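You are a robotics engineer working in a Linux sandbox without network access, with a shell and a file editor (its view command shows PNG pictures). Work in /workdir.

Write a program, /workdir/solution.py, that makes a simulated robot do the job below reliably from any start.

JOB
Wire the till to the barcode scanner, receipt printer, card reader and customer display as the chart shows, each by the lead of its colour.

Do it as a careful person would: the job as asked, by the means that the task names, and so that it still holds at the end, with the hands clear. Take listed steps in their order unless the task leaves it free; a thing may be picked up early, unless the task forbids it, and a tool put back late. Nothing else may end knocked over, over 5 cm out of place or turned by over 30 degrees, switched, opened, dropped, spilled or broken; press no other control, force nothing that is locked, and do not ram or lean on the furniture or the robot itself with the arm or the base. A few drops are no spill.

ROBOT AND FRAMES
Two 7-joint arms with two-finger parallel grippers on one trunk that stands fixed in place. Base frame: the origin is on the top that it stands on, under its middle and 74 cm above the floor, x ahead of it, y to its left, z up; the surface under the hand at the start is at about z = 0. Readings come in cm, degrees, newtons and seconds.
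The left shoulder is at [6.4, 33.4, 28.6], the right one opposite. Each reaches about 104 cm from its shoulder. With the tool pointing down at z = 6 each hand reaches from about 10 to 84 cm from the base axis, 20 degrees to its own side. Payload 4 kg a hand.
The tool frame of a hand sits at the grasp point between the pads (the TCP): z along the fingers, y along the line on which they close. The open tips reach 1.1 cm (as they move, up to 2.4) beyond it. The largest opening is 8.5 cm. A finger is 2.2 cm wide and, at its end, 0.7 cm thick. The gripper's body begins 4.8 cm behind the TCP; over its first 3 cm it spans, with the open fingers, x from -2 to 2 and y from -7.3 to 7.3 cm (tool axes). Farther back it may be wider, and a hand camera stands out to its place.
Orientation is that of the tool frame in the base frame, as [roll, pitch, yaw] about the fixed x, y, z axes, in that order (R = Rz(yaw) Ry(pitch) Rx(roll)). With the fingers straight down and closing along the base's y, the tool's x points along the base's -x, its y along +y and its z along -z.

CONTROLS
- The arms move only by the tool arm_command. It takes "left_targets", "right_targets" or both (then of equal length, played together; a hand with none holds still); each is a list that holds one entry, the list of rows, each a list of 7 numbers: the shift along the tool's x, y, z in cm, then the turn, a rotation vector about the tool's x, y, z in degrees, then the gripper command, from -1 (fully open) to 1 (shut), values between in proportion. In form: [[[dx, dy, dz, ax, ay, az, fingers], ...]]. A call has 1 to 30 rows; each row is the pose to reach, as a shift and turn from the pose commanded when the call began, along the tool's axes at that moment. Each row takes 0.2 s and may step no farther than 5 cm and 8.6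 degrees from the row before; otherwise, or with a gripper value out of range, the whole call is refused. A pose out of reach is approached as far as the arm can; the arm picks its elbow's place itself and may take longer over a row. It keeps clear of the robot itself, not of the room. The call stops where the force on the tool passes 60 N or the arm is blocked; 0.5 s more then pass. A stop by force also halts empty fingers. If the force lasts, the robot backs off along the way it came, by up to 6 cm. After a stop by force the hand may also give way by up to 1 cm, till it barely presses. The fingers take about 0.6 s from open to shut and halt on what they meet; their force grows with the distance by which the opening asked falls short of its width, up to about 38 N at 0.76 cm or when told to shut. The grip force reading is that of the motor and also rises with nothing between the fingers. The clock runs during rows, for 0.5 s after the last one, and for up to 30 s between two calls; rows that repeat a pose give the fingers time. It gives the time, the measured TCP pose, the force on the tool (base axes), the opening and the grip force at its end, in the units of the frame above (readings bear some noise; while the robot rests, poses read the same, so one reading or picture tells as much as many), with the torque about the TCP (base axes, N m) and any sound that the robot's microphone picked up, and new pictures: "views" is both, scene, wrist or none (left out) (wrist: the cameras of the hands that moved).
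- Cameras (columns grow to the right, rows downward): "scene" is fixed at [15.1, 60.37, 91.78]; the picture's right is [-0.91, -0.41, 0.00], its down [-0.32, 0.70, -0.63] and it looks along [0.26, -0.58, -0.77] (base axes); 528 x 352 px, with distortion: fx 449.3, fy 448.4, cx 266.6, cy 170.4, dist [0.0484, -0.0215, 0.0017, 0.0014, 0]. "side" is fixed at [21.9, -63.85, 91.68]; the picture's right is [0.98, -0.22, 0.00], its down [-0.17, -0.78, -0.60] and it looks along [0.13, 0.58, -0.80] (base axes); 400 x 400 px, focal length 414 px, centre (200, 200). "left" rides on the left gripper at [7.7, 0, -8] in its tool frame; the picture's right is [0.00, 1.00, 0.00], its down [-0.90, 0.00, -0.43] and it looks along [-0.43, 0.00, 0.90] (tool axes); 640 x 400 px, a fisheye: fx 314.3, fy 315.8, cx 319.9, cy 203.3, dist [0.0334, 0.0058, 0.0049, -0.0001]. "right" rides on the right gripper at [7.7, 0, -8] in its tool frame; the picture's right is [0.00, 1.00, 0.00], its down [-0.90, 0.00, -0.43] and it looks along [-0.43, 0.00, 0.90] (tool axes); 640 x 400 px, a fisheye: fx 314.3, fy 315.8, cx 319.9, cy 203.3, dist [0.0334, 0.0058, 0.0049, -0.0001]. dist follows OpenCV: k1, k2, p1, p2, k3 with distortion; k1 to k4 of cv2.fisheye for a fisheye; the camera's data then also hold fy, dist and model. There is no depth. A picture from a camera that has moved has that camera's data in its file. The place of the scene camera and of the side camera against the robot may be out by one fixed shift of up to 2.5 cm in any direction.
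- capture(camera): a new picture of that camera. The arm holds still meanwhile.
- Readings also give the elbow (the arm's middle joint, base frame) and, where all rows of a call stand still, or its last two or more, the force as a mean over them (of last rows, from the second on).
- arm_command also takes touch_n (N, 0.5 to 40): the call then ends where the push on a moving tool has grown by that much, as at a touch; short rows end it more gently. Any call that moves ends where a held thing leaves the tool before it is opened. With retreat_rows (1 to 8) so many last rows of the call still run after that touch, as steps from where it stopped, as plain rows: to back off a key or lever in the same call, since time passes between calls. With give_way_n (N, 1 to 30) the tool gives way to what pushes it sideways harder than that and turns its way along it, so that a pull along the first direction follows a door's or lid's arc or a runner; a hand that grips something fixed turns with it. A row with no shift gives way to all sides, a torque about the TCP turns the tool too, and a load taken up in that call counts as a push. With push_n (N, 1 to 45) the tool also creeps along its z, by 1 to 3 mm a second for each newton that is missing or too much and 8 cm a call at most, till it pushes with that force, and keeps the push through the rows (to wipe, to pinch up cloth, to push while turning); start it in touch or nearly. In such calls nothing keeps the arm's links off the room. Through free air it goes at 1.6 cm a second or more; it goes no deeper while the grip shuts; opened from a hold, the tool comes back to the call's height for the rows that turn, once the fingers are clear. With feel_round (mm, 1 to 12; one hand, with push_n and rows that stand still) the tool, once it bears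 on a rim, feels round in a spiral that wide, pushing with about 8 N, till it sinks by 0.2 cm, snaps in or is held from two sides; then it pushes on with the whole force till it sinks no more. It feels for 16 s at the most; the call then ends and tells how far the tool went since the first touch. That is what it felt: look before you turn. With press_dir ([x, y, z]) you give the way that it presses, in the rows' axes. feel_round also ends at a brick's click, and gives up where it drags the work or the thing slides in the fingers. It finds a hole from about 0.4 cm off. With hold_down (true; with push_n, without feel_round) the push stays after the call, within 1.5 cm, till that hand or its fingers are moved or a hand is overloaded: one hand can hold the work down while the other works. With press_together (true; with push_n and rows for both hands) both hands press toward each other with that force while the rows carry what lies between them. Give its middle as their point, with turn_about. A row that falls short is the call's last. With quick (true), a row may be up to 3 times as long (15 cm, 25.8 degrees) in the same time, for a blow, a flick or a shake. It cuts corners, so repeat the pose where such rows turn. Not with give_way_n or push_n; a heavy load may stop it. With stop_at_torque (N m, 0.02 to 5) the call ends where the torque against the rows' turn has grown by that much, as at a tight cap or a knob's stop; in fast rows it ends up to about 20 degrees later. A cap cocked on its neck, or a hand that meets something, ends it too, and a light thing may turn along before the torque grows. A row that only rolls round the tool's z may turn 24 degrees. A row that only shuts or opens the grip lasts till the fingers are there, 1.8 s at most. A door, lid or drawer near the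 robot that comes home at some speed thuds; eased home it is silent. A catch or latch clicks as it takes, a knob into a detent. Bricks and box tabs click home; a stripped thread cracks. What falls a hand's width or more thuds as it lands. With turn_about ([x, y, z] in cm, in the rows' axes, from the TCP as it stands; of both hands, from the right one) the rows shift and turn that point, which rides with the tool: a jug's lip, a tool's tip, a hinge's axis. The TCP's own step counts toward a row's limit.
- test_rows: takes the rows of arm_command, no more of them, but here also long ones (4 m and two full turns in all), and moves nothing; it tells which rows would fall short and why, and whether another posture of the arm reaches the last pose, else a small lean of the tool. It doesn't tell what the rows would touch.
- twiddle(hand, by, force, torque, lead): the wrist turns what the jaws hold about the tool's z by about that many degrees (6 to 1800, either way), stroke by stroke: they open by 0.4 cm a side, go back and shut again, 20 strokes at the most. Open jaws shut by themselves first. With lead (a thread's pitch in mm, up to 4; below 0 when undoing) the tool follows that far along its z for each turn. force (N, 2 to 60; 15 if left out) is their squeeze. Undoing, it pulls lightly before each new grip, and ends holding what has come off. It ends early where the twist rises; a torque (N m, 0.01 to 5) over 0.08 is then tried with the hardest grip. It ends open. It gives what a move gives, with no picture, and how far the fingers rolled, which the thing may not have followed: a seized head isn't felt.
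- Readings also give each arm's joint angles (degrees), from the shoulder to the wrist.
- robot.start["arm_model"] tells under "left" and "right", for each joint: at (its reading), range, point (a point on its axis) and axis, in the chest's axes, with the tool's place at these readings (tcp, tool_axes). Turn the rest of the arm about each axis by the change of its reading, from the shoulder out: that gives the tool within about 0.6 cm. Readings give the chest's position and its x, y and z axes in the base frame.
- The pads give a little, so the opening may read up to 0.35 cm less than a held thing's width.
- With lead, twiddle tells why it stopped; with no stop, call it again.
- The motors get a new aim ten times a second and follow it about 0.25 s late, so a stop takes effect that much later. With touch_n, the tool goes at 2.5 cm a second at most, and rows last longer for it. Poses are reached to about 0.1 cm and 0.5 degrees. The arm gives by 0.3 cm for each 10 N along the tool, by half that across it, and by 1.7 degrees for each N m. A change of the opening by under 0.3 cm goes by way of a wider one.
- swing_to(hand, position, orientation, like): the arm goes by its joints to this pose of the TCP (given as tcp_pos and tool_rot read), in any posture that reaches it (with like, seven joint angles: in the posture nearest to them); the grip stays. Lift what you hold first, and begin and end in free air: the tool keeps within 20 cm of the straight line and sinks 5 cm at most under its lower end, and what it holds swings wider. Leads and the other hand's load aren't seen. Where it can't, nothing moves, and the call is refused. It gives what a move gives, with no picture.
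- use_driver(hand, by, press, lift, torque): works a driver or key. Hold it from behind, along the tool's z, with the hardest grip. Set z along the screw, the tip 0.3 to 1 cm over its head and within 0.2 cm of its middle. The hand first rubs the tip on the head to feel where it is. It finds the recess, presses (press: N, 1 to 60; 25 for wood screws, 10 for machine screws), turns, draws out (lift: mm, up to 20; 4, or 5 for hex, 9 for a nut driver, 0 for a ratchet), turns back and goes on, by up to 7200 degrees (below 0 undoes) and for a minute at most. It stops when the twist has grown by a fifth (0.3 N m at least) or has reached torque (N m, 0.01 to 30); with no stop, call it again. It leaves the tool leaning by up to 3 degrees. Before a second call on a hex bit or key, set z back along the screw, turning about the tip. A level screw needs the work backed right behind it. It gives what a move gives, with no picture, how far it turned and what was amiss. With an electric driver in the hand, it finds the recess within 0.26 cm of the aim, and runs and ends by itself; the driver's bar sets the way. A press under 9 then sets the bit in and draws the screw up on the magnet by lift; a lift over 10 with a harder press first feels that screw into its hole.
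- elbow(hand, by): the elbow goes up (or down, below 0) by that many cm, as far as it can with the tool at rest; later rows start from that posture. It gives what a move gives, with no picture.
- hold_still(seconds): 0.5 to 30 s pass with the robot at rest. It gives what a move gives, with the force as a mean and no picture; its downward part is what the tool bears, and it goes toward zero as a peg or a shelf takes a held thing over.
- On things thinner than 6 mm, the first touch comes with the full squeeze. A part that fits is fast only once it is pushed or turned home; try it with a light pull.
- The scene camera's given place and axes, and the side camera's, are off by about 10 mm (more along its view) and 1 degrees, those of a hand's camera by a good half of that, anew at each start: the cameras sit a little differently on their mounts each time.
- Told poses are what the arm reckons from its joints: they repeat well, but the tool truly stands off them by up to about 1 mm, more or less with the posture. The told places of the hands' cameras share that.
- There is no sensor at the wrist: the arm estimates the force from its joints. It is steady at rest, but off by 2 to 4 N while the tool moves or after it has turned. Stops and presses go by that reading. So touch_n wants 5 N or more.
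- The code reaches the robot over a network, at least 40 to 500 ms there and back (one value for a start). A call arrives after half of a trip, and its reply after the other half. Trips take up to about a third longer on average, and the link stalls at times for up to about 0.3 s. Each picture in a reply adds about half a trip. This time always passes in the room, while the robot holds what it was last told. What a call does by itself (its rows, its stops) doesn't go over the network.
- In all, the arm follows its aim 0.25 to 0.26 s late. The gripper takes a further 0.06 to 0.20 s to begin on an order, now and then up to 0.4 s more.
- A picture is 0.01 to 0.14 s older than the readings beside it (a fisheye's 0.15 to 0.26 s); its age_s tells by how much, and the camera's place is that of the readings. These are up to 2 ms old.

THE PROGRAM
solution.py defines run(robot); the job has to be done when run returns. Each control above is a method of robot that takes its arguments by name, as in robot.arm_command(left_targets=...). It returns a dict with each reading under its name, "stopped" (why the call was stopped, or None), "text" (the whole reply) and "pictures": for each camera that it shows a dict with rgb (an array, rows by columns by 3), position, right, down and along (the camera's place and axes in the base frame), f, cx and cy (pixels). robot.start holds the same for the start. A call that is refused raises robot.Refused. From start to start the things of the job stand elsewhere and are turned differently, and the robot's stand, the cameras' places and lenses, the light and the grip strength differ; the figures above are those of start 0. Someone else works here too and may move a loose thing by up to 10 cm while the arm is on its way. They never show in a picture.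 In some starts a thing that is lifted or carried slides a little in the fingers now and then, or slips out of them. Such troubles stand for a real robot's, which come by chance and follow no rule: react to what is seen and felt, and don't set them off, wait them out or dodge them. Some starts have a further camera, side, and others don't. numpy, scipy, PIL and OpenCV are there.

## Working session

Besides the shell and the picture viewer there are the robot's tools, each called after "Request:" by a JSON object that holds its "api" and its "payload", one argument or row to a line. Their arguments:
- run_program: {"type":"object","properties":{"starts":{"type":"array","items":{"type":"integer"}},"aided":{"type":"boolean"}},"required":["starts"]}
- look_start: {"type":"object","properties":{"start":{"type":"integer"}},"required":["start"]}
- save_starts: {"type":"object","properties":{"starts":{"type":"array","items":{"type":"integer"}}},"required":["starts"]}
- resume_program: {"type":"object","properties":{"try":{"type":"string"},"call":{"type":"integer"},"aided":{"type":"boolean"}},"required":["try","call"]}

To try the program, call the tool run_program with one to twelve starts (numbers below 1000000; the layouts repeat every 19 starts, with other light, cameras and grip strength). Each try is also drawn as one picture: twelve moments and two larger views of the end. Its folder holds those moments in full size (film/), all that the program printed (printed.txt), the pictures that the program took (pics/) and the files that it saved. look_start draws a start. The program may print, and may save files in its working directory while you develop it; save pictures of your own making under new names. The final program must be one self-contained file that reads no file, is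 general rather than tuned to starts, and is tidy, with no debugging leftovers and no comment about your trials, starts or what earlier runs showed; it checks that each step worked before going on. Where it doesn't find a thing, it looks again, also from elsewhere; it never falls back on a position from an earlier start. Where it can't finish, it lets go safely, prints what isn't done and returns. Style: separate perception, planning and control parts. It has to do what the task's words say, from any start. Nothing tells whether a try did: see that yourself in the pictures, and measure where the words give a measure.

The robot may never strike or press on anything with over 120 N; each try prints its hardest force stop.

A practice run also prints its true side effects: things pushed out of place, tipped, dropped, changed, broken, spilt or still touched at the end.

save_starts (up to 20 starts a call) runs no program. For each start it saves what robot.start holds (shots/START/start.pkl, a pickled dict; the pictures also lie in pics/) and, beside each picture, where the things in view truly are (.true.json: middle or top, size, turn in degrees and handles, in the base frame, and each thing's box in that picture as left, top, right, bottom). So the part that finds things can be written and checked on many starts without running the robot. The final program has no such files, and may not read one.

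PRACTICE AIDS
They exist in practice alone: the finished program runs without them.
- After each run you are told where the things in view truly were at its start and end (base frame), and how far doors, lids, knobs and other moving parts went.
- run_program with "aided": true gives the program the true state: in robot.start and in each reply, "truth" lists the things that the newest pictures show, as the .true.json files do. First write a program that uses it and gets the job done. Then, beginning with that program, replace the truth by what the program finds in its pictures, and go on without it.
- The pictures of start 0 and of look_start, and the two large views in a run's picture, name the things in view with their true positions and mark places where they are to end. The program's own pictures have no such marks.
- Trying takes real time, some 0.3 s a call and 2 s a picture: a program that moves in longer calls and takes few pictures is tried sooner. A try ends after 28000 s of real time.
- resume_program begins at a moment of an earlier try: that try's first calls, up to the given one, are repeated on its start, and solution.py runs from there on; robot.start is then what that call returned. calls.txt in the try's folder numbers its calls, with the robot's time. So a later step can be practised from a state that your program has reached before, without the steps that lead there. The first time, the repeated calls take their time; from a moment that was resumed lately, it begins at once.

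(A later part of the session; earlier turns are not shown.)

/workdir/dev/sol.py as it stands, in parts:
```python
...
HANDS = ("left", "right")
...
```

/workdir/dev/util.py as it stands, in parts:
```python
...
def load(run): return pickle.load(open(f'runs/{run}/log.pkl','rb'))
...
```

```bash
cd /workdir; cat src/b_view.py
```

```text
# ======================================================================================
# Perception: pictures
# ======================================================================================

def remap(image, uv):
    """The image's values at any array of pixel places; zero outside."""
    flat = np.asarray(uv, np.float32).reshape(-1, 2)
    rows = -(-len(flat) // 4096)
    padded = np.zeros((rows * 4096, 2), np.float32)
    padded[:len(flat)] = flat
    out = cv2.remap(image, padded.reshape(rows, 4096, 2), None, cv2.INTER_LINEAR)
    return out.reshape(-1, *image.shape[2:])[:len(flat)].reshape(*uv.shape[:-1], *image.shape[2:])


def blur(image, sigma):
    return cv2.GaussianBlur(np.asarray(image, np.float32), (0, 0), sigma)


class Lens:
    """A hand camera's fisheye."""

    def __init__(self, picture):
        self.f = np.array([picture["f"], picture.get("fy", picture["f"])], float)
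        self.c = np.array([picture["cx"], picture["cy"]], float)
        self.k = np.r_[np.asarray(picture.get("dist", np.zeros(4)), float)[3::-1], 1.0]

    def project(self, points):
        r = np.hypot(points[..., 0], points[..., 1]) + 1e-9
        angle = np.arctan2(r, points[..., 2])
        return points[..., :2] * (angle * np.polyval(self.k, angle ** 2) / r)[..., None] * self.f + self.c

    def rays(self, uv):
        xy = (np.asarray(uv, float) - self.c) / self.f
        r = np.linalg.norm(xy, axis=-1) + 1e-9
        angle = r
        for _ in range(6):
            angle = r / np.polyval(self.k, angle ** 2)
        return np.concatenate([xy * (np.sin(angle) / r)[..., None], np.cos(angle)[..., None]], -1)


def told_camera(picture):
    axes = np.column_stack([picture["right"], picture["down"], picture["along"]])
    return Pose(np.asarray(picture["position"], float), Rotation.from_matrix(axes).as_matrix())


def log_chroma(rgb):
    logs = np.log(blur(rgb, 0.7) + 8.0)
    return logs[..., [0, 2]] - logs[..., 1:2]


def desk_chroma(pictures):
    """The chroma of the brown desk, against which all colours are judged."""
    c = np.concatenate([log_chroma(p["rgb"])[::3, ::3].reshape(-1, 2) for p in pictures])
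    brown = c[(c[:, 0] > 0.05) & (c[:, 1] < -0.08) & (c[:, 0] - c[:, 1] > 0.22) & (c[:, 1] > -0.65)]
    middle = np.median(brown, axis=0)
    return np.median(brown[np.linalg.norm(brown - middle, axis=1) < 0.12], axis=0)


def colourfulness(chroma):
    """For each lead colour: about 1 on that colour, 0 on the desk, on greys and on other colours."""
    u, v = chroma[..., 0], chroma[..., 1]
    raw = {"red": (u - 0.08 - 0.6 * np.maximum(-v, 0.0) - np.maximum(v - 0.35, 0.0)) / 0.45,
           "yellow": (-v - 0.06 - np.maximum(np.abs(u) - 0.15, 0.0)) / 0.45,
           "green": (-u - 0.12 - 1.1 * np.maximum(v + 0.05, 0.0)) / 0.55,
           "blue": np.minimum((v - 0.6 * u - 0.6) / 0.4, (-u - 0.1) / 0.2)}
    return {name: np.clip(value, 0.0, 1.5).astype(np.float32) for name, value in raw.items()}


@dataclass
class Camera:
    """What is known of one hand's camera: its told and its true place in the tool frame."""
    lens: Lens
    told: Pose
    true: Pose
    desk: np.ndarray


class View:
    """A hand camera's picture, with the camera's true place in the base frame."""

    def __init__(self, picture, camera, opening):
        self.rgb = np.asarray(picture["rgb"], np.float32)
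        self.camera, self.opening = camera, opening
        self.tool = told_camera(picture) @ camera.told.inverse()
        self.pose = self.tool @ camera.true

    def project(self, points):
        return self.camera.lens.project(self.pose.local(points))

    def rays(self, uv):
        return self.camera.lens.rays(uv) @ self.pose.R.T

    def sample(self, image, points):
        return remap(image, self.project(points))

    def distance(self, point):
        return float(np.linalg.norm(point - self.pose.p))

    def sees(self, points):
        return self.sample(self.free, points) > 0.99

    @cached_property
    def chroma(self):
        return log_chroma(self.rgb) - self.camera.desk.astype(np.float32)

    @cached_property
    def colour(self):
        return colourfulness(self.chroma)

    @cached_property
    def light(self):
        return np.log(self.rgb.mean(axis=2) + 8.0)

    @cached_property
    def free(self):
        """1 where the picture shows the room, 0 where it shows the hand's own fingers."""
        mask = np.zeros(self.rgb.shape[:2], np.uint8)
        mask[2:-2, 2:-2] = 1
        half, tip = self.opening / 2, finger_reach(self.opening)
        boxes = [((-1.1, 1.1), (half, half + 0.8), (tip - 3.8, tip)),
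                 ((-0.8, 0.8), (half + 0.7, half + 1.5), (tip - 3.8, tip - 0.2)),
                 ((-1.4, 1.4), (half + 0.15, half + 3.5), (tip - 5.2, tip - 3.3)),
                 ((-2.0, 2.0), (min(half, 1.0) + 0.3, 7.3), (-8.0, tip - 5.6))]
        for (xs, ys, zs), side in product(boxes, (-1, 1)):
            corners = grid(np.linspace(*xs, 3), side * np.linspace(*ys, 5), np.linspace(*zs, 3))
            uv = self.camera.lens.project(self.camera.true.local(corners))
            cv2.fillConvexPoly(mask, cv2.convexHull(np.round(uv * 16).astype(np.int32)), 0, shift=4)
        return mask.astype(np.float32)


def find_edges(image, uv, normals, reach):
    """Along each normal, the offset of the strongest fall of the image, and its steepness."""
    steps = np.arange(-reach, reach + 0.01, 0.5)
    profile = remap(image, uv[:, None] + steps[None, :, None] * normals[:, None])
    fall = -ndimage.gaussian_filter1d(profile, 1.5, axis=1, order=1, mode="nearest") * 2.0
    best = np.argmax((fall * (1.0 - 0.4 * np.abs(steps) / reach))[:, 1:-1], axis=1) + 1
    a, b, c = (fall[np.arange(len(uv)), best + k] for k in (-1, 0, 1))
    between = np.clip(0.5 * (a - c) / np.minimum(a - 2 * b + c, -1e-9), -1.0, 1.0)
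    return steps[best] + 0.5 * between, b


# ======================================================================================
# Perception: where the hand cameras sit, from the edges of the open fingers
# ======================================================================================

# Edges of the open finger on the tool's +y side: from, to, and the way from light to dark.
FINGER_EDGES = (((-1.1, 4.335, -2.0), (-1.1, 4.335, 0.8), (0, 1, 0)),
                ((-0.6, 4.285, 1.08), (0.6, 4.28, 1.08), (0, 1, 0)),
                ((1.1, 4.31, 0.87), (1.1, 4.42, 0.87), (0, 0, -1)),
                ((1.1, 4.49, -2.3), (1.1, 4.49, 0.6), (0, -1, 0)),
                ((1.1, 5.02, -2.3), (1.1, 5.02, -1.1), (0, 1, 0)))


def finger_edge_points():
    """Points on both fingers' edges, with the edges' directions and their dark sides."""
    parts = []
    for (a, b, dark), side in product(FINGER_EDGES, (-1, 1)):
        a, b, dark = (np.array(v, float) * (1, side, 1) for v in (a, b, dark))
        count = max(6, int(8 * np.linalg.norm(b - a)))
        parts.append(np.stack(np.broadcast_arrays(np.linspace(a, b, count), b - a, dark)))
    return np.concatenate(parts, axis=1)


def calibrate_camera(shots):
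    """The Camera from (picture, tool pose) pairs taken with the fingers wide open; None if unsure."""
    pictures = [picture for picture, _ in shots]
    lens = Lens(pictures[0])
    mounts = [tool.inverse() @ told_camera(picture) for picture, tool in shots]
    told = Pose(np.mean([m.p for m in mounts], axis=0),
                Rotation.from_matrix([m.R for m in mounts]).mean().as_matrix())
    light = np.mean([np.log(p["rgb"].mean(axis=2) + 8.0) for p in pictures], axis=0).astype(np.float32)
    points, along, dark = finger_edge_points()

    def image_edges(step):
        mount = told.nudged(step)
        uv, uv_along, uv_dark = (lens.project(mount.local(points + 0.01 * d)) for d in (0.0, along, dark))
        normals = (uv_along - uv)[:, ::-1] * (1, -1)
        normals *= np.sign(np.sum(normals * (uv_dark - uv), axis=1))[:, None]
        return uv, normals / np.linalg.norm(normals, axis=1)[:, None]

    step = np.zeros(6)
    for span, pitch, sigma in ((2.2, 0.2, 2.5), (0.3, 0.06, 1.3)):
        shifts = step[:3] + grid(*[np.arange(-span, span + 0.01, pitch)] * 3)
        uv = lens.project(told.local(points[::2])[None] - shifts[:, None])
        normals = image_edges(step)[1][::2] * sigma
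        soft = blur(light, sigma)
        fall = remap(soft, uv - normals) - remap(soft, uv + normals)
        step[:3] = shifts[np.argmax(np.tanh(fall / 0.2).mean(axis=1))]
    spread = np.array([1.0, 1.0, 1.0, 0.25, 0.25, 0.25])
    for reach in (5.0, 3.0, 2.0):
        uv, normals = image_edges(step)
        offsets, steepness = find_edges(light, uv, normals, reach)
        found, weight = uv + offsets[:, None] * normals, np.clip(steepness / 0.06, 0.0, 1.0)

        def misses(s):
            return np.sum((lens.project(told.nudged(s).local(points)) - found) * normals, axis=1)

        step = least_squares(lambda s: np.r_[misses(s) * weight, 0.4 * s / spread], step,
                             loss="soft_l1", f_scale=0.4).x
    if np.mean((np.abs(misses(step)) < 0.8) & (weight > 0.5)) < 0.6:
        return None
    return Camera(lens, told, told.nudged(step), desk_chroma(pictures))
```

```bash
cd /workdir; cat src/c_sockets.py; cat dev/util.py dev/build.sh dev/tsock.py truth.py
```

```text
# ======================================================================================
# Perception: sockets and their labels
# ======================================================================================

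@dataclass
class Socket:
    """A socket: the middle of its hole, and the heading along which a plug goes in."""
    p: np.ndarray
    heading: float
    shape: Shape
    stripe: str = None          # the colour under a device's socket; the till's have none
    error: float = np.inf       # how unsure the place is
    views: list = field(default_factory=list, repr=False)

    def face(self, u, v):
        """Points of the front, u to the right of the hole and v above it."""
        return self.p - np.asarray(u)[..., None] * leftward(self.heading) + np.asarray(v)[..., None] * UP


def face_hits(view, rays, p, heading):
    """Where rays meet the upright plane through p: to the right of p and above it."""
    normal = ahead(heading)
    hits = view.pose.p - p + rays * ((p - view.pose.p) @ normal / np.maximum(rays @ normal, 1e-3))[:, None]
    return -hits @ leftward(heading), hits[:, 2]


def face_pattern(shape, u, v, soft):
    """How much of each point is plate, hole and stripe, with the edges softened as in a picture."""
    def box(width, height, middle=0.0):
        return ((ndtr((u + width / 2) / soft[0]) - ndtr((u - width / 2) / soft[0]))
                * (ndtr((v - middle + height / 2) / soft[1]) - ndtr((v - middle - height / 2) / soft[1])))

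    if shape.round:
        r = np.hypot(u, v) + 1e-6
        hole = ndtr((shape.hole[0] / 2 - r) / (np.hypot(soft[0] * u, soft[1] * v) / r + 1e-6))
    else:
        hole = box(*shape.hole)
    return box(*PLATE), hole, box(*STRIPE)


class FacePatch:
    """The pixels of one view round a socket, to be explained by the socket's pattern."""

    def __init__(self, view, socket, us, vs, usable):
        uv = view.project(socket.face(*grid(np.linspace(*us, 5), np.linspace(*vs, 5)).T))
        size = np.array(view.rgb.shape[1::-1])
        low, high = np.clip(uv.min(0), 0, size).astype(int), np.clip(uv.max(0) + 1, 0, size).astype(int)
        pixels = grid(np.arange(low[0], high[0]), np.arange(low[1], high[1]))
        rays = view.rays(pixels)
        u, v = face_hits(view, rays, socket.p, socket.heading)
        inside = (u > us[0]) & (u < us[1]) & (v > vs[0]) & (v < vs[1])
        keep = inside & (usable[pixels[:, 1], pixels[:, 0]] > 0.99)
        self.view, self.rays, self.u, self.v = view, rays[keep], u[keep], v[keep]
        self.rgb = view.rgb[pixels[keep, 1], pixels[keep, 0]].astype(float)
        self.share = keep.sum() / max(inside.sum(), 1)
        per_cm = view.project(socket.face([0.1, 0.0], [0.0, 0.1])) - view.project(socket.p)
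        self.soft = 0.1 / np.linalg.norm(per_cm, axis=1)
        self.weight = np.ones(len(self.rays))

    def explain(self, p, heading, shape):
        """The best colours of body, plate, hole and stripe, and what they leave unexplained."""
        plate, hole, stripe = face_pattern(shape, *face_hits(self.view, self.rays, p, heading), self.soft)
        body, plate = 1.0 - plate - stripe, plate - hole
        basis = np.column_stack([body, plate, hole, stripe, body * self.u, body * self.v,
                                 plate * self.u, plate * self.v, plate * self.u ** 2 / 3])
        weighted = basis * self.weight[:, None]
        colours = np.linalg.solve(weighted.T @ basis + 1e-3 * np.eye(basis.shape[1]), weighted.T @ self.rgb)
        return colours[:4], self.rgb - basis @ colours

    def misfit(self, p, heading, shape):
        return self.explain(p, heading, shape)[1].mean(axis=1) * np.sqrt(self.weight)

    def reweigh(self, p, heading, shape):
        size = np.linalg.norm(self.explain(p, heading, shape)[1], axis=1)
        self.weight = 1.0 / (1.0 + (size / (3.5 * np.median(size) + 1.0)) ** 2)

    def contrast(self, p, heading, shape):
        """How much darker than the plate the hole is: as a ratio, and against the unexplained rest."""
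        colours, rest = self.explain(p, heading, shape)
        plate, hole = colours[1].mean(), colours[2].mean()
        near = (np.abs(self.u) < 1.9) & (np.abs(self.v) < 1.4)
        noise = np.sqrt(np.average(rest.mean(axis=1) ** 2, weights=self.weight * near + 1e-9))
        return hole / max(plate, 1.0), (plate - hole) / max(noise, 1.0)


def fit_face(patches, socket, spread, rounds=2):
    """The socket moved to fit the patches; spread says how far it may be off (x, y, z, heading)."""
    def placed(step):
        return socket.p + step[:3], socket.heading + step[3], socket.shape

    def misfit(step):
        return np.concatenate([patch.misfit(*placed(step)) / 12.0 for patch in patches] + [step / spread])

    step = np.zeros(4)
    for _ in range(rounds):
        for patch in patches:
            patch.reweigh(*placed(step))
        step = least_squares(misfit, step, x_scale=[0.1, 0.1, 0.1, 3.0], method="lm", max_nfev=60).x
    return replace(socket, p=placed(step)[0], heading=float(placed(step)[1]))


def stripe_colour(view, colours):
    logs = np.log(np.maximum(colours[3], 0.0) + 8.0)
    strength = colourfulness(logs[[0, 2]] - logs[1] - view.camera.desk)
    name = max(strength, key=strength.get)
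    distinct = np.linalg.norm(colours[3] / colours[3].sum() - colours[0] / colours[0].sum()) > 0.08
    return name if strength[name] > 0.2 and distinct else None


def measure_socket(view, guess):
    """The socket near a guess, with its type and stripe; None if the view shows none there."""
    socket = guess
    for attempt in range(2):
        patch = FacePatch(view, socket, (-2.1, 2.1), (-2.4, 1.42), view.free)
        if patch.share < 0.7 or len(patch.rays) < 120:
            return None
        shape = min((FLAT, BLOCK, BARREL), key=lambda s: np.abs(patch.misfit(socket.p, socket.heading, s)).sum())
        socket = replace(socket, p=np.r_[socket.p[:2], SOCKET_HEIGHT], shape=shape)
        socket = fit_face([patch], socket, np.array([2.0, 2.0, 0.03, 30.0]))
        ratio, clarity = patch.contrast(socket.p, socket.heading, shape)
        if ratio > 0.72 or clarity < (4.5, 6.5)[attempt] or np.linalg.norm(socket.p - guess.p) > 1.2:
            return None
    colours = patch.explain(socket.p, socket.heading, shape)[0]
    stripe = stripe_colour(view, colours)
    if stripe is None and colours[0].mean() > 0.75 * colours[1].mean():
        return None
    error = 0.3 * np.hypot(*patch.soft) / patch.share ** 2 * (1.0 + 10.0 / clarity)
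    return replace(socket, stripe=stripe, error=error, views=[view])


def socket_guesses(view, count=24):
    """Dark spots on grey that look most like a socket when taken to be at the sockets' height."""
    pitch, span = 0.12, np.arange(-45.0, 45.0, 0.12)
    plane = np.dstack([*np.meshgrid(view.pose.p[0] + span, view.pose.p[1] + span, indexing="ij"),
                       np.full((len(span),) * 2, SOCKET_HEIGHT)])
    uv = view.project(plane)
    light = remap(view.light, uv)
    spot = blur(light, 0.6 / pitch) - blur(light, 0.2 / pitch)
    peaks = (spot == ndimage.maximum_filter(spot, 11)) & (spot > 0.05) & (remap(view.free, uv) > 0.99)
    spots = plane[peaks]
    grey = np.linalg.norm(view.sample(blur(view.chroma, 3.0), spots) + view.camera.desk, axis=1) < 0.3
    spots = spots[grey & (np.linalg.norm(spots - view.pose.p, axis=1) < 55.0)]
    if not len(spots):
        return []
    u, v = grid(np.arange(-2.0, 2.01, 0.25), np.arange(-2.25, 1.41, 0.2)).T
    bearing = np.degrees(np.arctan2(*(spots - view.pose.p)[:, 1::-1].T))
    best = [(-1.0, None)] * len(spots)
    for skew in np.arange(-63.0, 64.0, 9.0):
        headings = np.radians(bearing + skew)
        right = np.column_stack([np.sin(headings), -np.cos(headings), np.zeros(len(spots))])
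        rgb = view.sample(view.rgb, spots[:, None] + u[:, None] * right[:, None] + v[:, None] * UP)
        for shape in (FLAT, BLOCK, BARREL):
            plate, hole, stripe = face_pattern(shape, u, v, (0.13, 0.2))
            basis = np.column_stack([1.0 - plate - stripe, plate - hole, hole, stripe, u, v])
            colours = np.linalg.pinv(basis) @ rgb
            rest = (rgb - basis @ colours).mean(axis=2).std(axis=1)
            score = (colours[:, 1] - colours[:, 2]).mean(axis=1) / (rest + 2.0)
            best = [(s, Socket(p, b + skew, shape)) if s > old[0] else old
                    for s, p, b, old in zip(score, spots, bearing, best)]
    return [guess for score, guess in sorted(best, key=lambda b: -b[0])[:count] if score > 2.5]


def find_sockets(view):
    return [s for s in (measure_socket(view, guess) for guess in socket_guesses(view)) if s is not None]


def label_of(socket):
    """The word over a socket as an upright little picture, light on dark, from the best view of it."""
    u, v = np.meshgrid(np.arange(-2.8, 2.81, 0.06), np.arange(2.8, 1.34, -0.06))
    points = socket.face(u, v)

    def worth(view):
        per_cm = view.project(socket.face([0.1, 0.0], [2.0, 2.1])) - view.project(socket.face(0.0, 2.0))
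        return abs(np.linalg.det(per_cm)) * view.sees(points).mean() ** 4

    view = max(socket.views, key=worth)
    word, seen = view.sample(view.light, points), view.sees(points)
    if not seen.any():
        return np.zeros(u.shape, np.float32)
    word = np.where(seen, word - np.median(word[seen]), 0.0)
    return ink(word * np.sign(np.sum(word[6:-6] ** 3)))


def ink(word):
    """A word's picture with the shading taken out, fit for comparing."""
    return blur(word, 1.2) - blur(word, 6.0)


def likeness(a, b):
    """How alike two words' pictures are, from -1 to 1, allowing for a small shift."""
    return float(cv2.matchTemplate(a, b[3:-3, 5:-5], cv2.TM_CCOEFF_NORMED).max())

import sys,pickle,time; sys.path[:0]=['dev']
from sol import *
def tp(r,h): return Pose(np.array(r[h+'_tcp_pos']),Rotation.from_euler('xyz',r[h+'_tool_rot'],degrees=True).as_matrix())
def views(L,h,cam=None):
    R=[r for r in L if r.get('pictures') and h in r['pictures']]
    cam=cam or calibrate_camera([(r['pictures'][h],tp(r,h)) for r in R if r[h+'_width']>8.4][:6])
    V=[View(r['pictures'][h],cam,r[h+'_width']) for r in R]
    for v,r in zip(V,R): v.reply=r
    return V
def load(run): return pickle.load(open(f'runs/{run}/log.pkl','rb'))
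NM={FLAT:'F',BLOCK:'B',BARREL:'O'}
#!/bin/bash
cd /workdir; cat src/[a-y]_*.py > dev/sol.py
from util import *
L=load('003_start0')
for h in HANDS:
  for i,v in enumerate(views(L,h)):
    if h=='left' and i in(2,3,4,5,6): continue
    t=time.time(); S=find_sockets(v)
    print(i,f'{time.time()-t:.1f}s',' | '.join(f"{s.p[0]:.2f} {s.p[1]:.2f} h{s.heading:.1f} {NM[s.shape]}{(s.stripe or '-')[0]} e{s.error:.2f}" for s in sorted(S,key=lambda s:-s.p[1])))
import json,glob
def truth(s):
    T={}
    for f in sorted(glob.glob(f'shots/{s}/pics/*.true.json')):
        for t in json.load(open(f))['things']:
            T[(t['name'],tuple(t['centre']))]=t
    return sorted(T.values(),key=lambda t:t['name'])
if __name__=='__main__':
  for s in range(19):
    print(s,' | '.join(f"{t['name'].replace(' plug','').replace('receipt ','').replace('customer ','')} {t['centre'][0]:.0f},{t['centre'][1]:.0f},{t['centre'][2]:.1f} y{t.get('yaw',0):.0f}"+(f" t{t.get('tilt')}" if t.get('tilt') not in (0,90) else '') for t in truth(s) if 'lead' not in t['name'] and 'roll' not in t['name']))
  print(set((t['name'],tuple(t.get('size',()))) for s in range(19) for t in truth(s)))
```

View /workdir/start0/pics/000_scene.png

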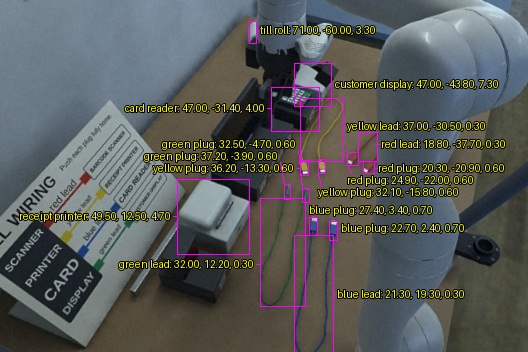

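```bash
cd /workdir; cat dev/lib0.py; cat dev/show.py dev/crop.py; cat solution.py | head -120; ls runs/003_start0 runs/003_start0/pics | head -60
```

```text
import numpy as np, cv2, pickle
from scipy.spatial.transform import Rotation as Rot
def Rof(rpy): return Rot.from_euler('xyz',rpy,degrees=True).as_matrix()
def rpy(R): return [float(v) for v in Rot.from_matrix(R).as_euler('xyz',degrees=True)]
def toolR(h,t):
    h,t=np.radians([h,t]); f=np.array([np.cos(h),np.sin(h),0]); u=np.array([0,0,1.])
    z=np.sin(t)*f-np.cos(t)*u; x=-np.cos(t)*f-np.sin(t)*u
    return np.column_stack([x,np.cross(z,x),z])
class B:
    def __init__(s,robot):
        s.r=robot; s.last=robot.start; s.g={'left':-1,'right':-1}; s.log=[]
    def pose(s,h): return np.array(s.last[h+'_tcp_pos']),Rof(s.last[h+'_tool_rot'])
    def go(s,h,p,R,g=None,views='none',step=4.,ang=8.,**kw):
        if g is not None: s.g[h]=g
        while True:
            p0,R0=s.pose(h); d=R0.T@(np.array(p)-p0); w=Rot.from_matrix(R0.T@R).as_rotvec(degrees=True)
            n=int(max(1,np.ceil(np.linalg.norm(d)/step),np.ceil(np.linalg.norm(w)/ang)))
            rows=[[*map(float,d*k/n),*map(float,w*k/n),s.g[h]] for k in range(1,min(n,30)+1)]
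            s.last=s.r.arm_command(**{h+'_targets':[rows]},views=views if n<=30 else 'none',**kw)
            s.log.append(s.last)
            if n<=30 or s.last['stopped']: break
        print(h,np.round(p,2),'->',s.last[h+'_tcp_pos'],s.last[h+'_tool_rot'],s.last[h+'_joint angles'],s.last[h+'_elbow'],s.last[h+'_contact_force'],s.last[h+'_width'],s.last['stopped'])
        return s.last
    def save(s): pickle.dump(s.log,open('log.pkl','wb'))
def rz(a):
    c,s=np.cos(a),np.sin(a); o=np.zeros_like(c); return np.stack([np.stack([c,-s,o],-1),np.stack([s,c,o],-1),np.stack([o,o,o+1],-1)],-2)
def ry(a):
    c,s=np.cos(a),np.sin(a); o=np.zeros_like(c); return np.stack([np.stack([c,o,s],-1),np.stack([o,o+1,o],-1),np.stack([-s,o,c],-1)],-2)
def wrap(a): return (np.asarray(a)+180)%360-180
SW=np.radians(np.arange(-80,81,4.))
L1,L2,L3=42.08,31.43,30.95
RNG=np.array([[-175.0, 175.0], [-126.0, 126.0], [-175.0, 175.0], [2.0, 145.0], [-175.0, 175.0], [-117.0, 117.0], [-175.0, 175.0]])
def ik(h,p,R,sw=SW):
    sg=1 if h=='left' else -1
    S=np.array([6,33*sg,28.6]); W=np.asarray(p)-L3*R[:,2]; v=W-S; d=np.linalg.norm(v); n=v/d
    if not abs(L1-L2)<d<L1+L2: return None
    a=(L1**2-L2**2+d*d)/(2*d); r=np.sqrt(L1**2-a*a)
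    up=np.array([0,0,1.])-n[2]*n; up/=np.linalg.norm(up); side=np.cross(up,n)*sg
    E=S+a*n+r*(np.cos(sw)[:,None]*up+np.sin(sw)[:,None]*side)
    u=(E-S)/L1; f=(W-E)/L2
    q1=np.arctan2(u[:,1],u[:,0]); q2=np.arccos(u[:,2]); A=rz(q1)@ry(q2)
    g=np.einsum('nji,nj->ni',A,f); q3=np.arctan2(g[:,1],g[:,0]); q4=np.arccos(g[:,2]); A=A@rz(q3)@ry(q4)
    M=np.swapaxes(A,1,2)@R@np.diag([-1,-1,1.])
    q5=np.arctan2(M[:,1,2],M[:,0,2]); q6=np.arccos(M[:,2,2]); q7=np.arctan2(M[:,2,1],-M[:,2,0])
    q=np.degrees(np.stack([-sg*q1,q2,sg*q3,q4,sg*q5,q6,sg*q7],1))
    sh=np.array([180,0,180,0,0,0,0]),np.array([1,-1,1,1,1,1,1]); wr=np.array([0,0,0,0,180,0,180]),np.array([1,1,1,1,1,-1,1])
    q=np.stack([q,q*wr[1]+wr[0]]); q=np.concatenate([q,q*sh[1]+sh[0]])
    return wrap(q),E
def margin(q):
    return np.minimum(q-RNG[:,0],RNG[:,1]-q).min(-1)
class C(B):
    def __init__(s,robot):
        B.__init__(s,robot); s.cmd={h:B.pose(s,h) for h in ('left','right')}
    def say(s,h,tag=''):
        r=s.last; extra=[l for l in r['text'].split('\n') if not l.startswith(('left','right','time','chest'))]
        print(tag,r['time'],r[h+'_tcp_pos'],r[h+'_tool_rot'],'F',r[h+'_contact_force'],'M',r[h+'_moment'],'w',r[h+'_width'],r[h+'_finger_force'],r['stopped'] or '',extra or '')
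    def go(s,h,p,R=None,g=None,views='none',step=3.,ang=8.,hold=0,tag='',**kw):
        if g is not None: s.g[h]=g
        p0,R0=s.cmd[h]; R=R0 if R is None else R
        d=R0.T@(np.array(p)-p0); w=Rot.from_matrix(R0.T@R).as_rotvec(degrees=True)
        n=int(max(1,np.ceil(np.linalg.norm(d)/step),np.ceil(np.linalg.norm(w)/ang)))
        rows=[[*map(float,d*min(k,n)/n),*map(float,w*min(k,n)/n),s.g[h]] for k in range(1,n+1+hold)]
        s.last=s.r.arm_command(**{h+'_targets':[rows]},views=views,**kw); s.log.append(s.last)
        s.cmd[h]=s.pose(h) if s.last['stopped'] or 'push_n' in kw else (np.array(p,float),R)
        s.say(h,tag); return s.last
    def swing(s,h,p,R,sw=0,br=0):
        q,E=ik(h,p,R,np.radians([float(sw)]))
        s.last=s.r.swing_to(hand=h,position=[float(v) for v in p],orientation=rpy(R),like=[float(v) for v in q[br,0]]); s.log.append(s.last)
        s.cmd[h]=(np.array(p,float),R); s.say(h,'swing'); print('   ',q[br,0].round(),s.last[h+'_joint angles'])
def fwd(h): return np.array([np.cos(np.radians(h)),np.sin(np.radians(h)),0])
import cv2,sys,numpy as np
# show.py out cols scale files... (rotated upright)
out,cols,sc=sys.argv[1],int(sys.argv[2]),float(sys.argv[3])
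ims=[]
for f in sys.argv[4:]:
    im=cv2.imread(f)
    if 'left' in f or 'right' in f: im=im[::-1,::-1].copy()
    im=cv2.resize(im,(int(640*sc),int(400*sc)),interpolation=cv2.INTER_CUBIC if sc>1 else cv2.INTER_AREA)
    cv2.putText(im,f.split('/')[-1][:-4],(5,15),0,0.5,(0,255,255),1)
    ims.append(im)
while len(ims)%cols: ims.append(np.zeros_like(ims[0]))
cv2.imwrite(out,np.vstack([np.hstack(ims[i:i+cols]) for i in range(0,len(ims),cols)]))
import cv2,sys,numpy as np
# crop.py out cols scale x0 y0 x1 y1 files (upright coords)
out,cols,sc=sys.argv[1],int(sys.argv[2]),float(sys.argv[3]); x0,y0,x1,y1=map(int,sys.argv[4:8])
ims=[]
for f in sys.argv[8:]:
    im=cv2.imread(f)[::-1,::-1][y0:y1,x0:x1]; im=(255*(im/255.)**0.75).astype(np.uint8)
    im=cv2.resize(im,None,fx=sc,fy=sc,interpolation=cv2.INTER_CUBIC)
    cv2.putText(im,f.split('/')[-1][:-4],(5,15),0,0.5,(0,255,255),1); ims.append(im)
while len(ims)%cols: ims.append(np.zeros_like(ims[0]))
cv2.imwrite(out,np.vstack([np.hstack(ims[i:i+cols]) for i in range(0,len(ims),cols)]))
import numpy as np, cv2, pickle
from scipy.spatial.transform import Rotation as Rot
def Rof(rpy): return Rot.from_euler('xyz',rpy,degrees=True).as_matrix()
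def rpy(R): return [float(v) for v in Rot.from_matrix(R).as_euler('xyz',degrees=True)]
def toolR(h,t):
    h,t=np.radians([h,t]); f=np.array([np.cos(h),np.sin(h),0]); u=np.array([0,0,1.])
    z=np.sin(t)*f-np.cos(t)*u; x=-np.cos(t)*f-np.sin(t)*u
    return np.column_stack([x,np.cross(z,x),z])
class B:
    def __init__(s,robot):
        s.r=robot; s.last=robot.start; s.g={'left':-1,'right':-1}; s.log=[]
    def pose(s,h): return np.array(s.last[h+'_tcp_pos']),Rof(s.last[h+'_tool_rot'])
    def go(s,h,p,R,g=None,views='none',step=4.,ang=8.,**kw):
        if g is not None: s.g[h]=g
        while True:
            p0,R0=s.pose(h); d=R0.T@(np.array(p)-p0); w=Rot.from_matrix(R0.T@R).as_rotvec(degrees=True)
            n=int(max(1,np.ceil(np.linalg.norm(d)/step),np.ceil(np.linalg.norm(w)/ang)))
            rows=[[*map(float,d*k/n),*map(float,w*k/n),s.g[h]] for k in range(1,min(n,30)+1)]
            s.last=s.r.arm_command(**{h+'_targets':[rows]},views=views if n<=30 else 'none',**kw)
            s.log.append(s.last)
            if n<=30 or s.last['stopped']: break
        print(h,np.round(p,2),'->',s.last[h+'_tcp_pos'],s.last[h+'_tool_rot'],s.last[h+'_joint angles'],s.last[h+'_elbow'],s.last[h+'_contact_force'],s.last[h+'_width'],s.last['stopped'])
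        return s.last
    def save(s): pickle.dump(s.log,open('log.pkl','wb'))
def rz(a):
    c,s=np.cos(a),np.sin(a); o=np.zeros_like(c); return np.stack([np.stack([c,-s,o],-1),np.stack([s,c,o],-1),np.stack([o,o,o+1],-1)],-2)
def ry(a):
    c,s=np.cos(a),np.sin(a); o=np.zeros_like(c); return np.stack([np.stack([c,o,s],-1),np.stack([o,o+1,o],-1),np.stack([-s,o,c],-1)],-2)
def wrap(a): return (np.asarray(a)+180)%360-180
SW=np.radians(np.arange(-80,81,4.))
L1,L2,L3=42.08,31.43,30.95
RNG=np.array([[-175.0, 175.0], [-126.0, 126.0], [-175.0, 175.0], [2.0, 145.0], [-175.0, 175.0], [-117.0, 117.0], [-175.0, 175.0]])
def ik(h,p,R,sw=SW):
    sg=1 if h=='left' else -1
    S=np.array([6,33*sg,28.6]); W=np.asarray(p)-L3*R[:,2]; v=W-S; d=np.linalg.norm(v); n=v/d
    if not abs(L1-L2)<d<L1+L2: return None
    a=(L1**2-L2**2+d*d)/(2*d); r=np.sqrt(L1**2-a*a)
    up=np.array([0,0,1.])-n[2]*n; up/=np.linalg.norm(up); side=np.cross(up,n)*sg
    E=S+a*n+r*(np.cos(sw)[:,None]*up+np.sin(sw)[:,None]*side)
    u=(E-S)/L1; f=(W-E)/L2
    q1=np.arctan2(u[:,1],u[:,0]); q2=np.arccos(u[:,2]); A=rz(q1)@ry(q2)
    g=np.einsum('nji,nj->ni',A,f); q3=np.arctan2(g[:,1],g[:,0]); q4=np.arccos(g[:,2]); A=A@rz(q3)@ry(q4)
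    M=np.swapaxes(A,1,2)@R@np.diag([-1,-1,1.])
    q5=np.arctan2(M[:,1,2],M[:,0,2]); q6=np.arccos(M[:,2,2]); q7=np.arctan2(M[:,2,1],-M[:,2,0])
    q=np.degrees(np.stack([-sg*q1,q2,sg*q3,q4,sg*q5,q6,sg*q7],1))
    sh=np.array([180,0,180,0,0,0,0]),np.array([1,-1,1,1,1,1,1]); wr=np.array([0,0,0,0,180,0,180]),np.array([1,1,1,1,1,-1,1])
    q=np.stack([q,q*wr[1]+wr[0]]); q=np.concatenate([q,q*sh[1]+sh[0]])
    return wrap(q),E
def margin(q):
    return np.minimum(q-RNG[:,0],RNG[:,1]-q).min(-1)
class C(B):
    def __init__(s,robot):
        B.__init__(s,robot); s.cmd={h:B.pose(s,h) for h in ('left','right')}
    def say(s,h,tag=''):
        r=s.last; extra=[l for l in r['text'].split('\n') if not l.startswith(('left','right','time','chest'))]
        print(tag,r['time'],r[h+'_tcp_pos'],r[h+'_tool_rot'],'F',r[h+'_contact_force'],'M',r[h+'_moment'],'w',r[h+'_width'],r[h+'_finger_force'],r['stopped'] or '',extra or '')
    def go(s,h,p,R=None,g=None,views='none',step=3.,ang=8.,hold=0,tag='',**kw):
        if g is not None: s.g[h]=g
        p0,R0=s.cmd[h]; R=R0 if R is None else R
        d=R0.T@(np.array(p)-p0); w=Rot.from_matrix(R0.T@R).as_rotvec(degrees=True)
        n=int(max(1,np.ceil(np.linalg.norm(d)/step),np.ceil(np.linalg.norm(w)/ang)))
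        rows=[[*map(float,d*min(k,n)/n),*map(float,w*min(k,n)/n),s.g[h]] for k in range(1,n+1+hold)]
        s.last=s.r.arm_command(**{h+'_targets':[rows]},views=views,**kw); s.log.append(s.last)
        s.cmd[h]=s.pose(h) if s.last['stopped'] or 'push_n' in kw else (np.array(p,float),R)
        s.say(h,tag); return s.last
    def swing(s,h,p,R,sw=0,br=0):
        q,E=ik(h,p,R,np.radians([float(sw)]))
        s.last=s.r.swing_to(hand=h,position=[float(v) for v in p],orientation=rpy(R),like=[float(v) for v in q[br,0]]); s.log.append(s.last)
        s.cmd[h]=(np.array(p,float),R); s.say(h,'swing'); print('   ',q[br,0].round(),s.last[h+'_joint angles'])
def fwd(h): return np.array([np.cos(np.radians(h)),np.sin(np.radians(h)),0])
def tr(b,name): return [t for t in b.last['truth'] if t['name']==name]
def plug(b,h,c,hd,sock,sh,pz,half,gz=2.55):
    f=fwd(hd); p=np.array([*c,gz])-0.35*f; up=np.array([0,0,1.])
    b.swing(h,p+13*up,toolR(hd,0),-10)
    b.go(h,p+5*up,toolR(hd,0),g=0.1,hold=2,views='wrist',tag='above')
    b.go(h,p,step=1.5,hold=2,tag='down')
    b.go(h,p,g=1,views='wrist',tag='shut')
    b.go(h,p+4*up,step=1.5,hold=2,tag='lift')
    f=fwd(sh); s=np.array(sock)+(gz-pz)*up-(half+.35)*f
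    b.go(h,s-3*f+2*up,toolR(sh,0),step=2,hold=2,views='both',tag='carry'); print(b.last[h+'_joint angles'])
    b.go(h,s-1*f,step=1,hold=3,views='wrist',tag='front')
    b.go(h,s+.2*f,step=0.2,hold=3,tag='in')
    for k in range(4):
        r=b.go(h,b.cmd[h][0],hold=9,push_n=20,press_dir=[-1,0,0],tag='push',views='wrist')
        print([(t['name'],t['centre'],t['yaw']) for t in r['truth'] if t['name'] in('card reader','customer display')])
        if 'snap' in r['text']: break
    b.go(h,b.cmd[h][0],hold=3,tag='still')
    b.go(h,b.cmd[h][0],g=0.3,views='wrist',tag='open')
    b.go(h,b.cmd[h][0]-1*f+8*up,hold=1,views='both',tag='away')
def run(robot):
    b=C(robot); h='right'
    b.go('left',[42,25,35],tag='park')
    plug(b,h,[27.4,3.4],-77,[40.37,-31.05,2.82],-3,0.7,2.55)
    b.go(h,[35,-15,20],views='both')
    t=max(tr(b,'green plug'),key=lambda t:t['centre'][0]); print(t)
    plug(b,h,t['centre'][:2],t['yaw']+90,[40.36,-43.92,2.82],1,0.6,2.4)
    b.save()
runs/003_start0:
calls.txt
film
film.png
log.pkl
pics
printed.txt
solution.py

runs/003_start0/pics:
000_left.json
000_left.png
000_right.json
000_right.png
000_scene.json
000_scene.png
000_side.json
000_side.png
002_left.json
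002_left.png
004_left.json
004_left.png
007_left.json
007_left.png
009_left.json
009_left.png
012_left.json
012_left.png
014_left.json
014_left.png
016_left.json
016_left.png
019_left.json
019_left.png
021_left.json
021_left.png
023_left.json
023_left.png
026_left.json
026_left.png
028_left.json
028_left.png
031_left.json
031_left.png
033_left.json
033_left.png
036_left.json
036_left.png
038_left.json
038_left.png
040_left.json
040_left.png
043_left.json
043_left.png
045_left.json
045_left.png
048_left.json
048_left.png
050_left.json
050_left.png
```

```bash
cd /workdir; cat > dev/l.py <<'E'
from util import *
for run in ('003_start0','004_start0','006_start0'):
    L=load(run)
    for i,r in enumerate(L):
        if r.get('pictures'):
            for h in HANDS:
                if h in r['pictures']: print(run,i,h,r[h+'_tcp_pos'],r[h+'_tool_rot'],r[h+'_width'])
E
python dev/l.py; ls runs/003_start0/pics/*.png runs/004_start0/pics/*.png runs/006_start0/pics/*.png | tr '\n' ' ' | sed 's/runs.00._start0.pics.//g'
```

```text
003_start0 1 left [33.02, -9.0, 20.01] [180.0, 0.0, 180.0] 8.53
003_start0 3 left [30.0, -8.98, 8.0] [180.0, 0.0, 180.0] 6.45
003_start0 5 left [29.95, -9.14, 8.01] [180.0, 0.0, 180.0] 4.24
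003_start0 7 left [29.99, -8.97, 7.98] [180.0, 0.0, 180.0] 2.51
003_start0 9 left [30.07, -9.06, 7.97] [180.0, 0.0, 180.0] 1.73
003_start0 11 left [29.91, -9.0, 7.97] [180.0, 0.0, 180.0] 1.05
003_start0 13 left [30.04, -9.0, 7.97] [180.0, 0.0, 180.0] 0.0
003_start0 15 left [29.92, -9.0, 8.04] [180.0, 0.0, 180.0] 8.53
003_start0 17 left [34.94, -9.03, 11.98] [179.7, 25.2, 179.9] 8.53
003_start0 19 left [33.03, -9.09, 8.05] [-180.0, 34.9, -179.9] 8.53
003_start0 21 left [37.05, -3.06, 9.92] [179.8, 19.9, -179.8] 8.53
003_start0 23 left [37.0, -16.1, 10.11] [-179.6, 20.1, 179.8] 8.53
003_start0 25 left [35.02, -17.96, 11.95] [-180.0, 19.8, -144.7] 8.53
003_start0 27 left [38.09, -19.94, 13.98] [-180.0, 10.0, -120.2] 8.53
003_start0 29 left [35.0, -2.03, 12.0] [179.8, 20.1, 144.8] 8.53
003_start0 31 left [38.04, -9.01, 14.08] [-179.9, 0.2, 180.0] 8.53
003_start0 33 left [42.06, -8.96, 16.05] [180.0, -15.0, -179.7] 8.53
003_start0 35 left [35.04, -9.01, 11.96] [-160.2, 14.9, -180.0] 8.53
003_start0 37 left [34.99, -8.98, 12.05] [159.7, 15.0, 180.0] 8.53
003_start0 39 left [36.03, -2.95, 5.95] [-179.9, 10.1, 179.9] 8.53
003_start0 41 left [36.0, -9.01, 6.03] [-179.9, 10.1, -179.7] 8.53
003_start0 43 left [35.98, -14.01, 6.02] [-179.9, 10.1, 179.8] 8.53
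003_start0 45 left [36.05, -18.92, 6.07] [-179.9, 10.0, -179.7] 8.53
003_start0 47 left [36.99, 12.03, 8.02] [179.7, 9.8, 179.7] 8.53
003_start0 49 left [35.99, 8.02, 7.95] [180.0, 15.2, -160.1] 8.53
003_start0 51 left [37.05, 20.05, 7.93] [179.7, -0.1, -180.0] 8.53
003_start0 53 left [37.09, 25.04, 8.01] [180.0, 0.1, -180.0] 8.53
003_start0 55 left [36.04, 14.07, 9.96] [-179.9, 9.8, -144.9] 8.53
003_start0 57 left [30.02, 5.02, 13.97] [179.7, 0.1, 179.8] 8.53
003_start0 59 left [34.91, 20.08, 30.02] [-179.9, 0.1, 179.9] 8.53
003_start0 65 right [36.01, -43.91, 9.02] [-179.9, 0.3, -179.9] 8.53
003_start0 67 right [36.04, -32.05, 9.09] [-179.9, 0.0, 179.9] 8.53
003_start0 70 right [36.1, -21.97, 10.0] [-179.9, 10.4, 150.2] 8.53
003_start0 72 right [36.03, -34.91, 11.96] [-179.8, 5.2, 145.0] 8.53
004_start0 1 left [36.35, -13.6, 10.53] [-180.0, 0.1, -58.9] 3.89
004_start0 2 left [36.37, -13.6, 2.54] [180.0, 0.0, -58.9] 3.89
004_start0 3 left [36.37, -13.6, 2.53] [180.0, 0.0, -58.9] 1.67
004_start0 4 left [36.37, -13.66, 6.57] [180.0, 0.0, -58.9] 1.67
004_start0 5 left [37.13, -1.34, 6.86] [179.6, 0.1, -179.9] 1.73
004_start0 6 left [39.12, -1.26, 4.87] [-179.9, 0.2, -179.9] 1.73
004_start0 9 left [40.5, -1.33, 4.78] [180.0, -0.2, -179.8] 1.73
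004_start0 14 left [40.87, -1.33, 4.82] [179.8, -0.7, 179.9] 1.73
004_start0 19 left [40.89, -1.33, 4.81] [179.9, -0.6, 180.0] 3.0
004_start0 20 left [40.67, -1.33, 10.84] [-179.8, 0.1, -180.0] 3.0
004_start0 21 left [33.02, -12.01, 11.94] [179.9, 0.0, -89.9] 3.0
006_start0 2 right [27.28, 3.71, 7.53] [180.0, 0.1, 103.0] 3.89
006_start0 4 right [27.31, 3.68, 2.55] [180.0, 0.1, 102.9] 1.59
006_start0 6 right [34.47, -30.79, 6.66] [-179.8, 0.2, 177.0] 1.59
006_start0 7 right [36.45, -30.8, 4.66] [-179.8, 0.3, 177.1] 1.59
006_start0 9 right [41.13, -31.11, 4.63] [-179.9, -0.4, 177.2] 1.59
006_start0 11 right [41.14, -31.12, 4.64] [-179.9, -0.4, 177.1] 3.0
006_start0 12 right [40.32, -31.03, 12.68] [179.9, 0.1, 177.2] 3.0
006_start0 13 right [35.2, -14.92, 20.04] [179.9, 0.2, 177.1] 3.0
006_start0 15 right [37.12, -3.55, 7.55] [-179.9, -0.1, 100.0] 3.89
006_start0 17 right [37.12, -3.55, 2.56] [-179.9, -0.1, 100.0] 1.19
006_start0 19 right [34.56, -44.01, 6.78] [-180.0, 0.0, -178.8] 1.19
006_start0 20 right [36.59, -43.98, 4.76] [-180.0, 0.0, -178.9] 1.19
006_start0 22 right [40.56, -43.97, 4.73] [-180.0, -0.5, -179.0] 1.19
006_start0 24 right [40.56, -43.97, 4.73] [-180.0, -0.5, -179.0] 3.05
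006_start0 25 right [39.86, -43.95, 12.77] [179.9, 0.0, -179.0] 3.05
000_left.png 000_right.png 000_scene.png 000_side.png 002_left.png 004_left.png 007_left.png 009_left.png 012_left.png 014_left.png 016_left.png 019_left.png 021_left.png 023_left.png 026_left.png 028_left.png 031_left.png 033_left.png 036_left.png 038_left.png 040_left.png 043_left.png 045_left.png 048_left.png 050_left.png 052_left.png 055_left.png 057_left.png 060_left.png 062_left.png 064_left.png 067_left.png 069_left.png 072_left.png 081_right.png 083_right.png 088_right.png 090_right.png 000_left.png 000_right.png 000_scene.png 000_side.png 003_left.png 004_left.png 005_left.png 006_left.png 008_left.png 008_scene.png 009_left.png 013_left.png 019_left.png 026_left.png 027_left.png 027_scene.png 028_left.png 028_scene.png 000_left.png 000_right.png 000_scene.png 000_side.png 004_right.png 006_right.png 009_right.png 009_scene.png 010_right.png 012_right.png 015_right.png 016_right.png 016_scene.png 017_right.png 017_scene.png 019_right.png 022_right.png 024_right.png 024_scene.png 025_right.png 027_right.png 030_right.png 031_right.png 031_scene.png 
```

```bash
cd /workdir; P=runs/003_start0/pics; Q=runs/006_start0/pics; python dev/show.py /tmp/a.png 2 1.3 $P/002_left.png $P/016_left.png $P/069_left.png $Q/004_right.png $Q/006_right.png $Q/019_right.png
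```

```text
(no output)
```

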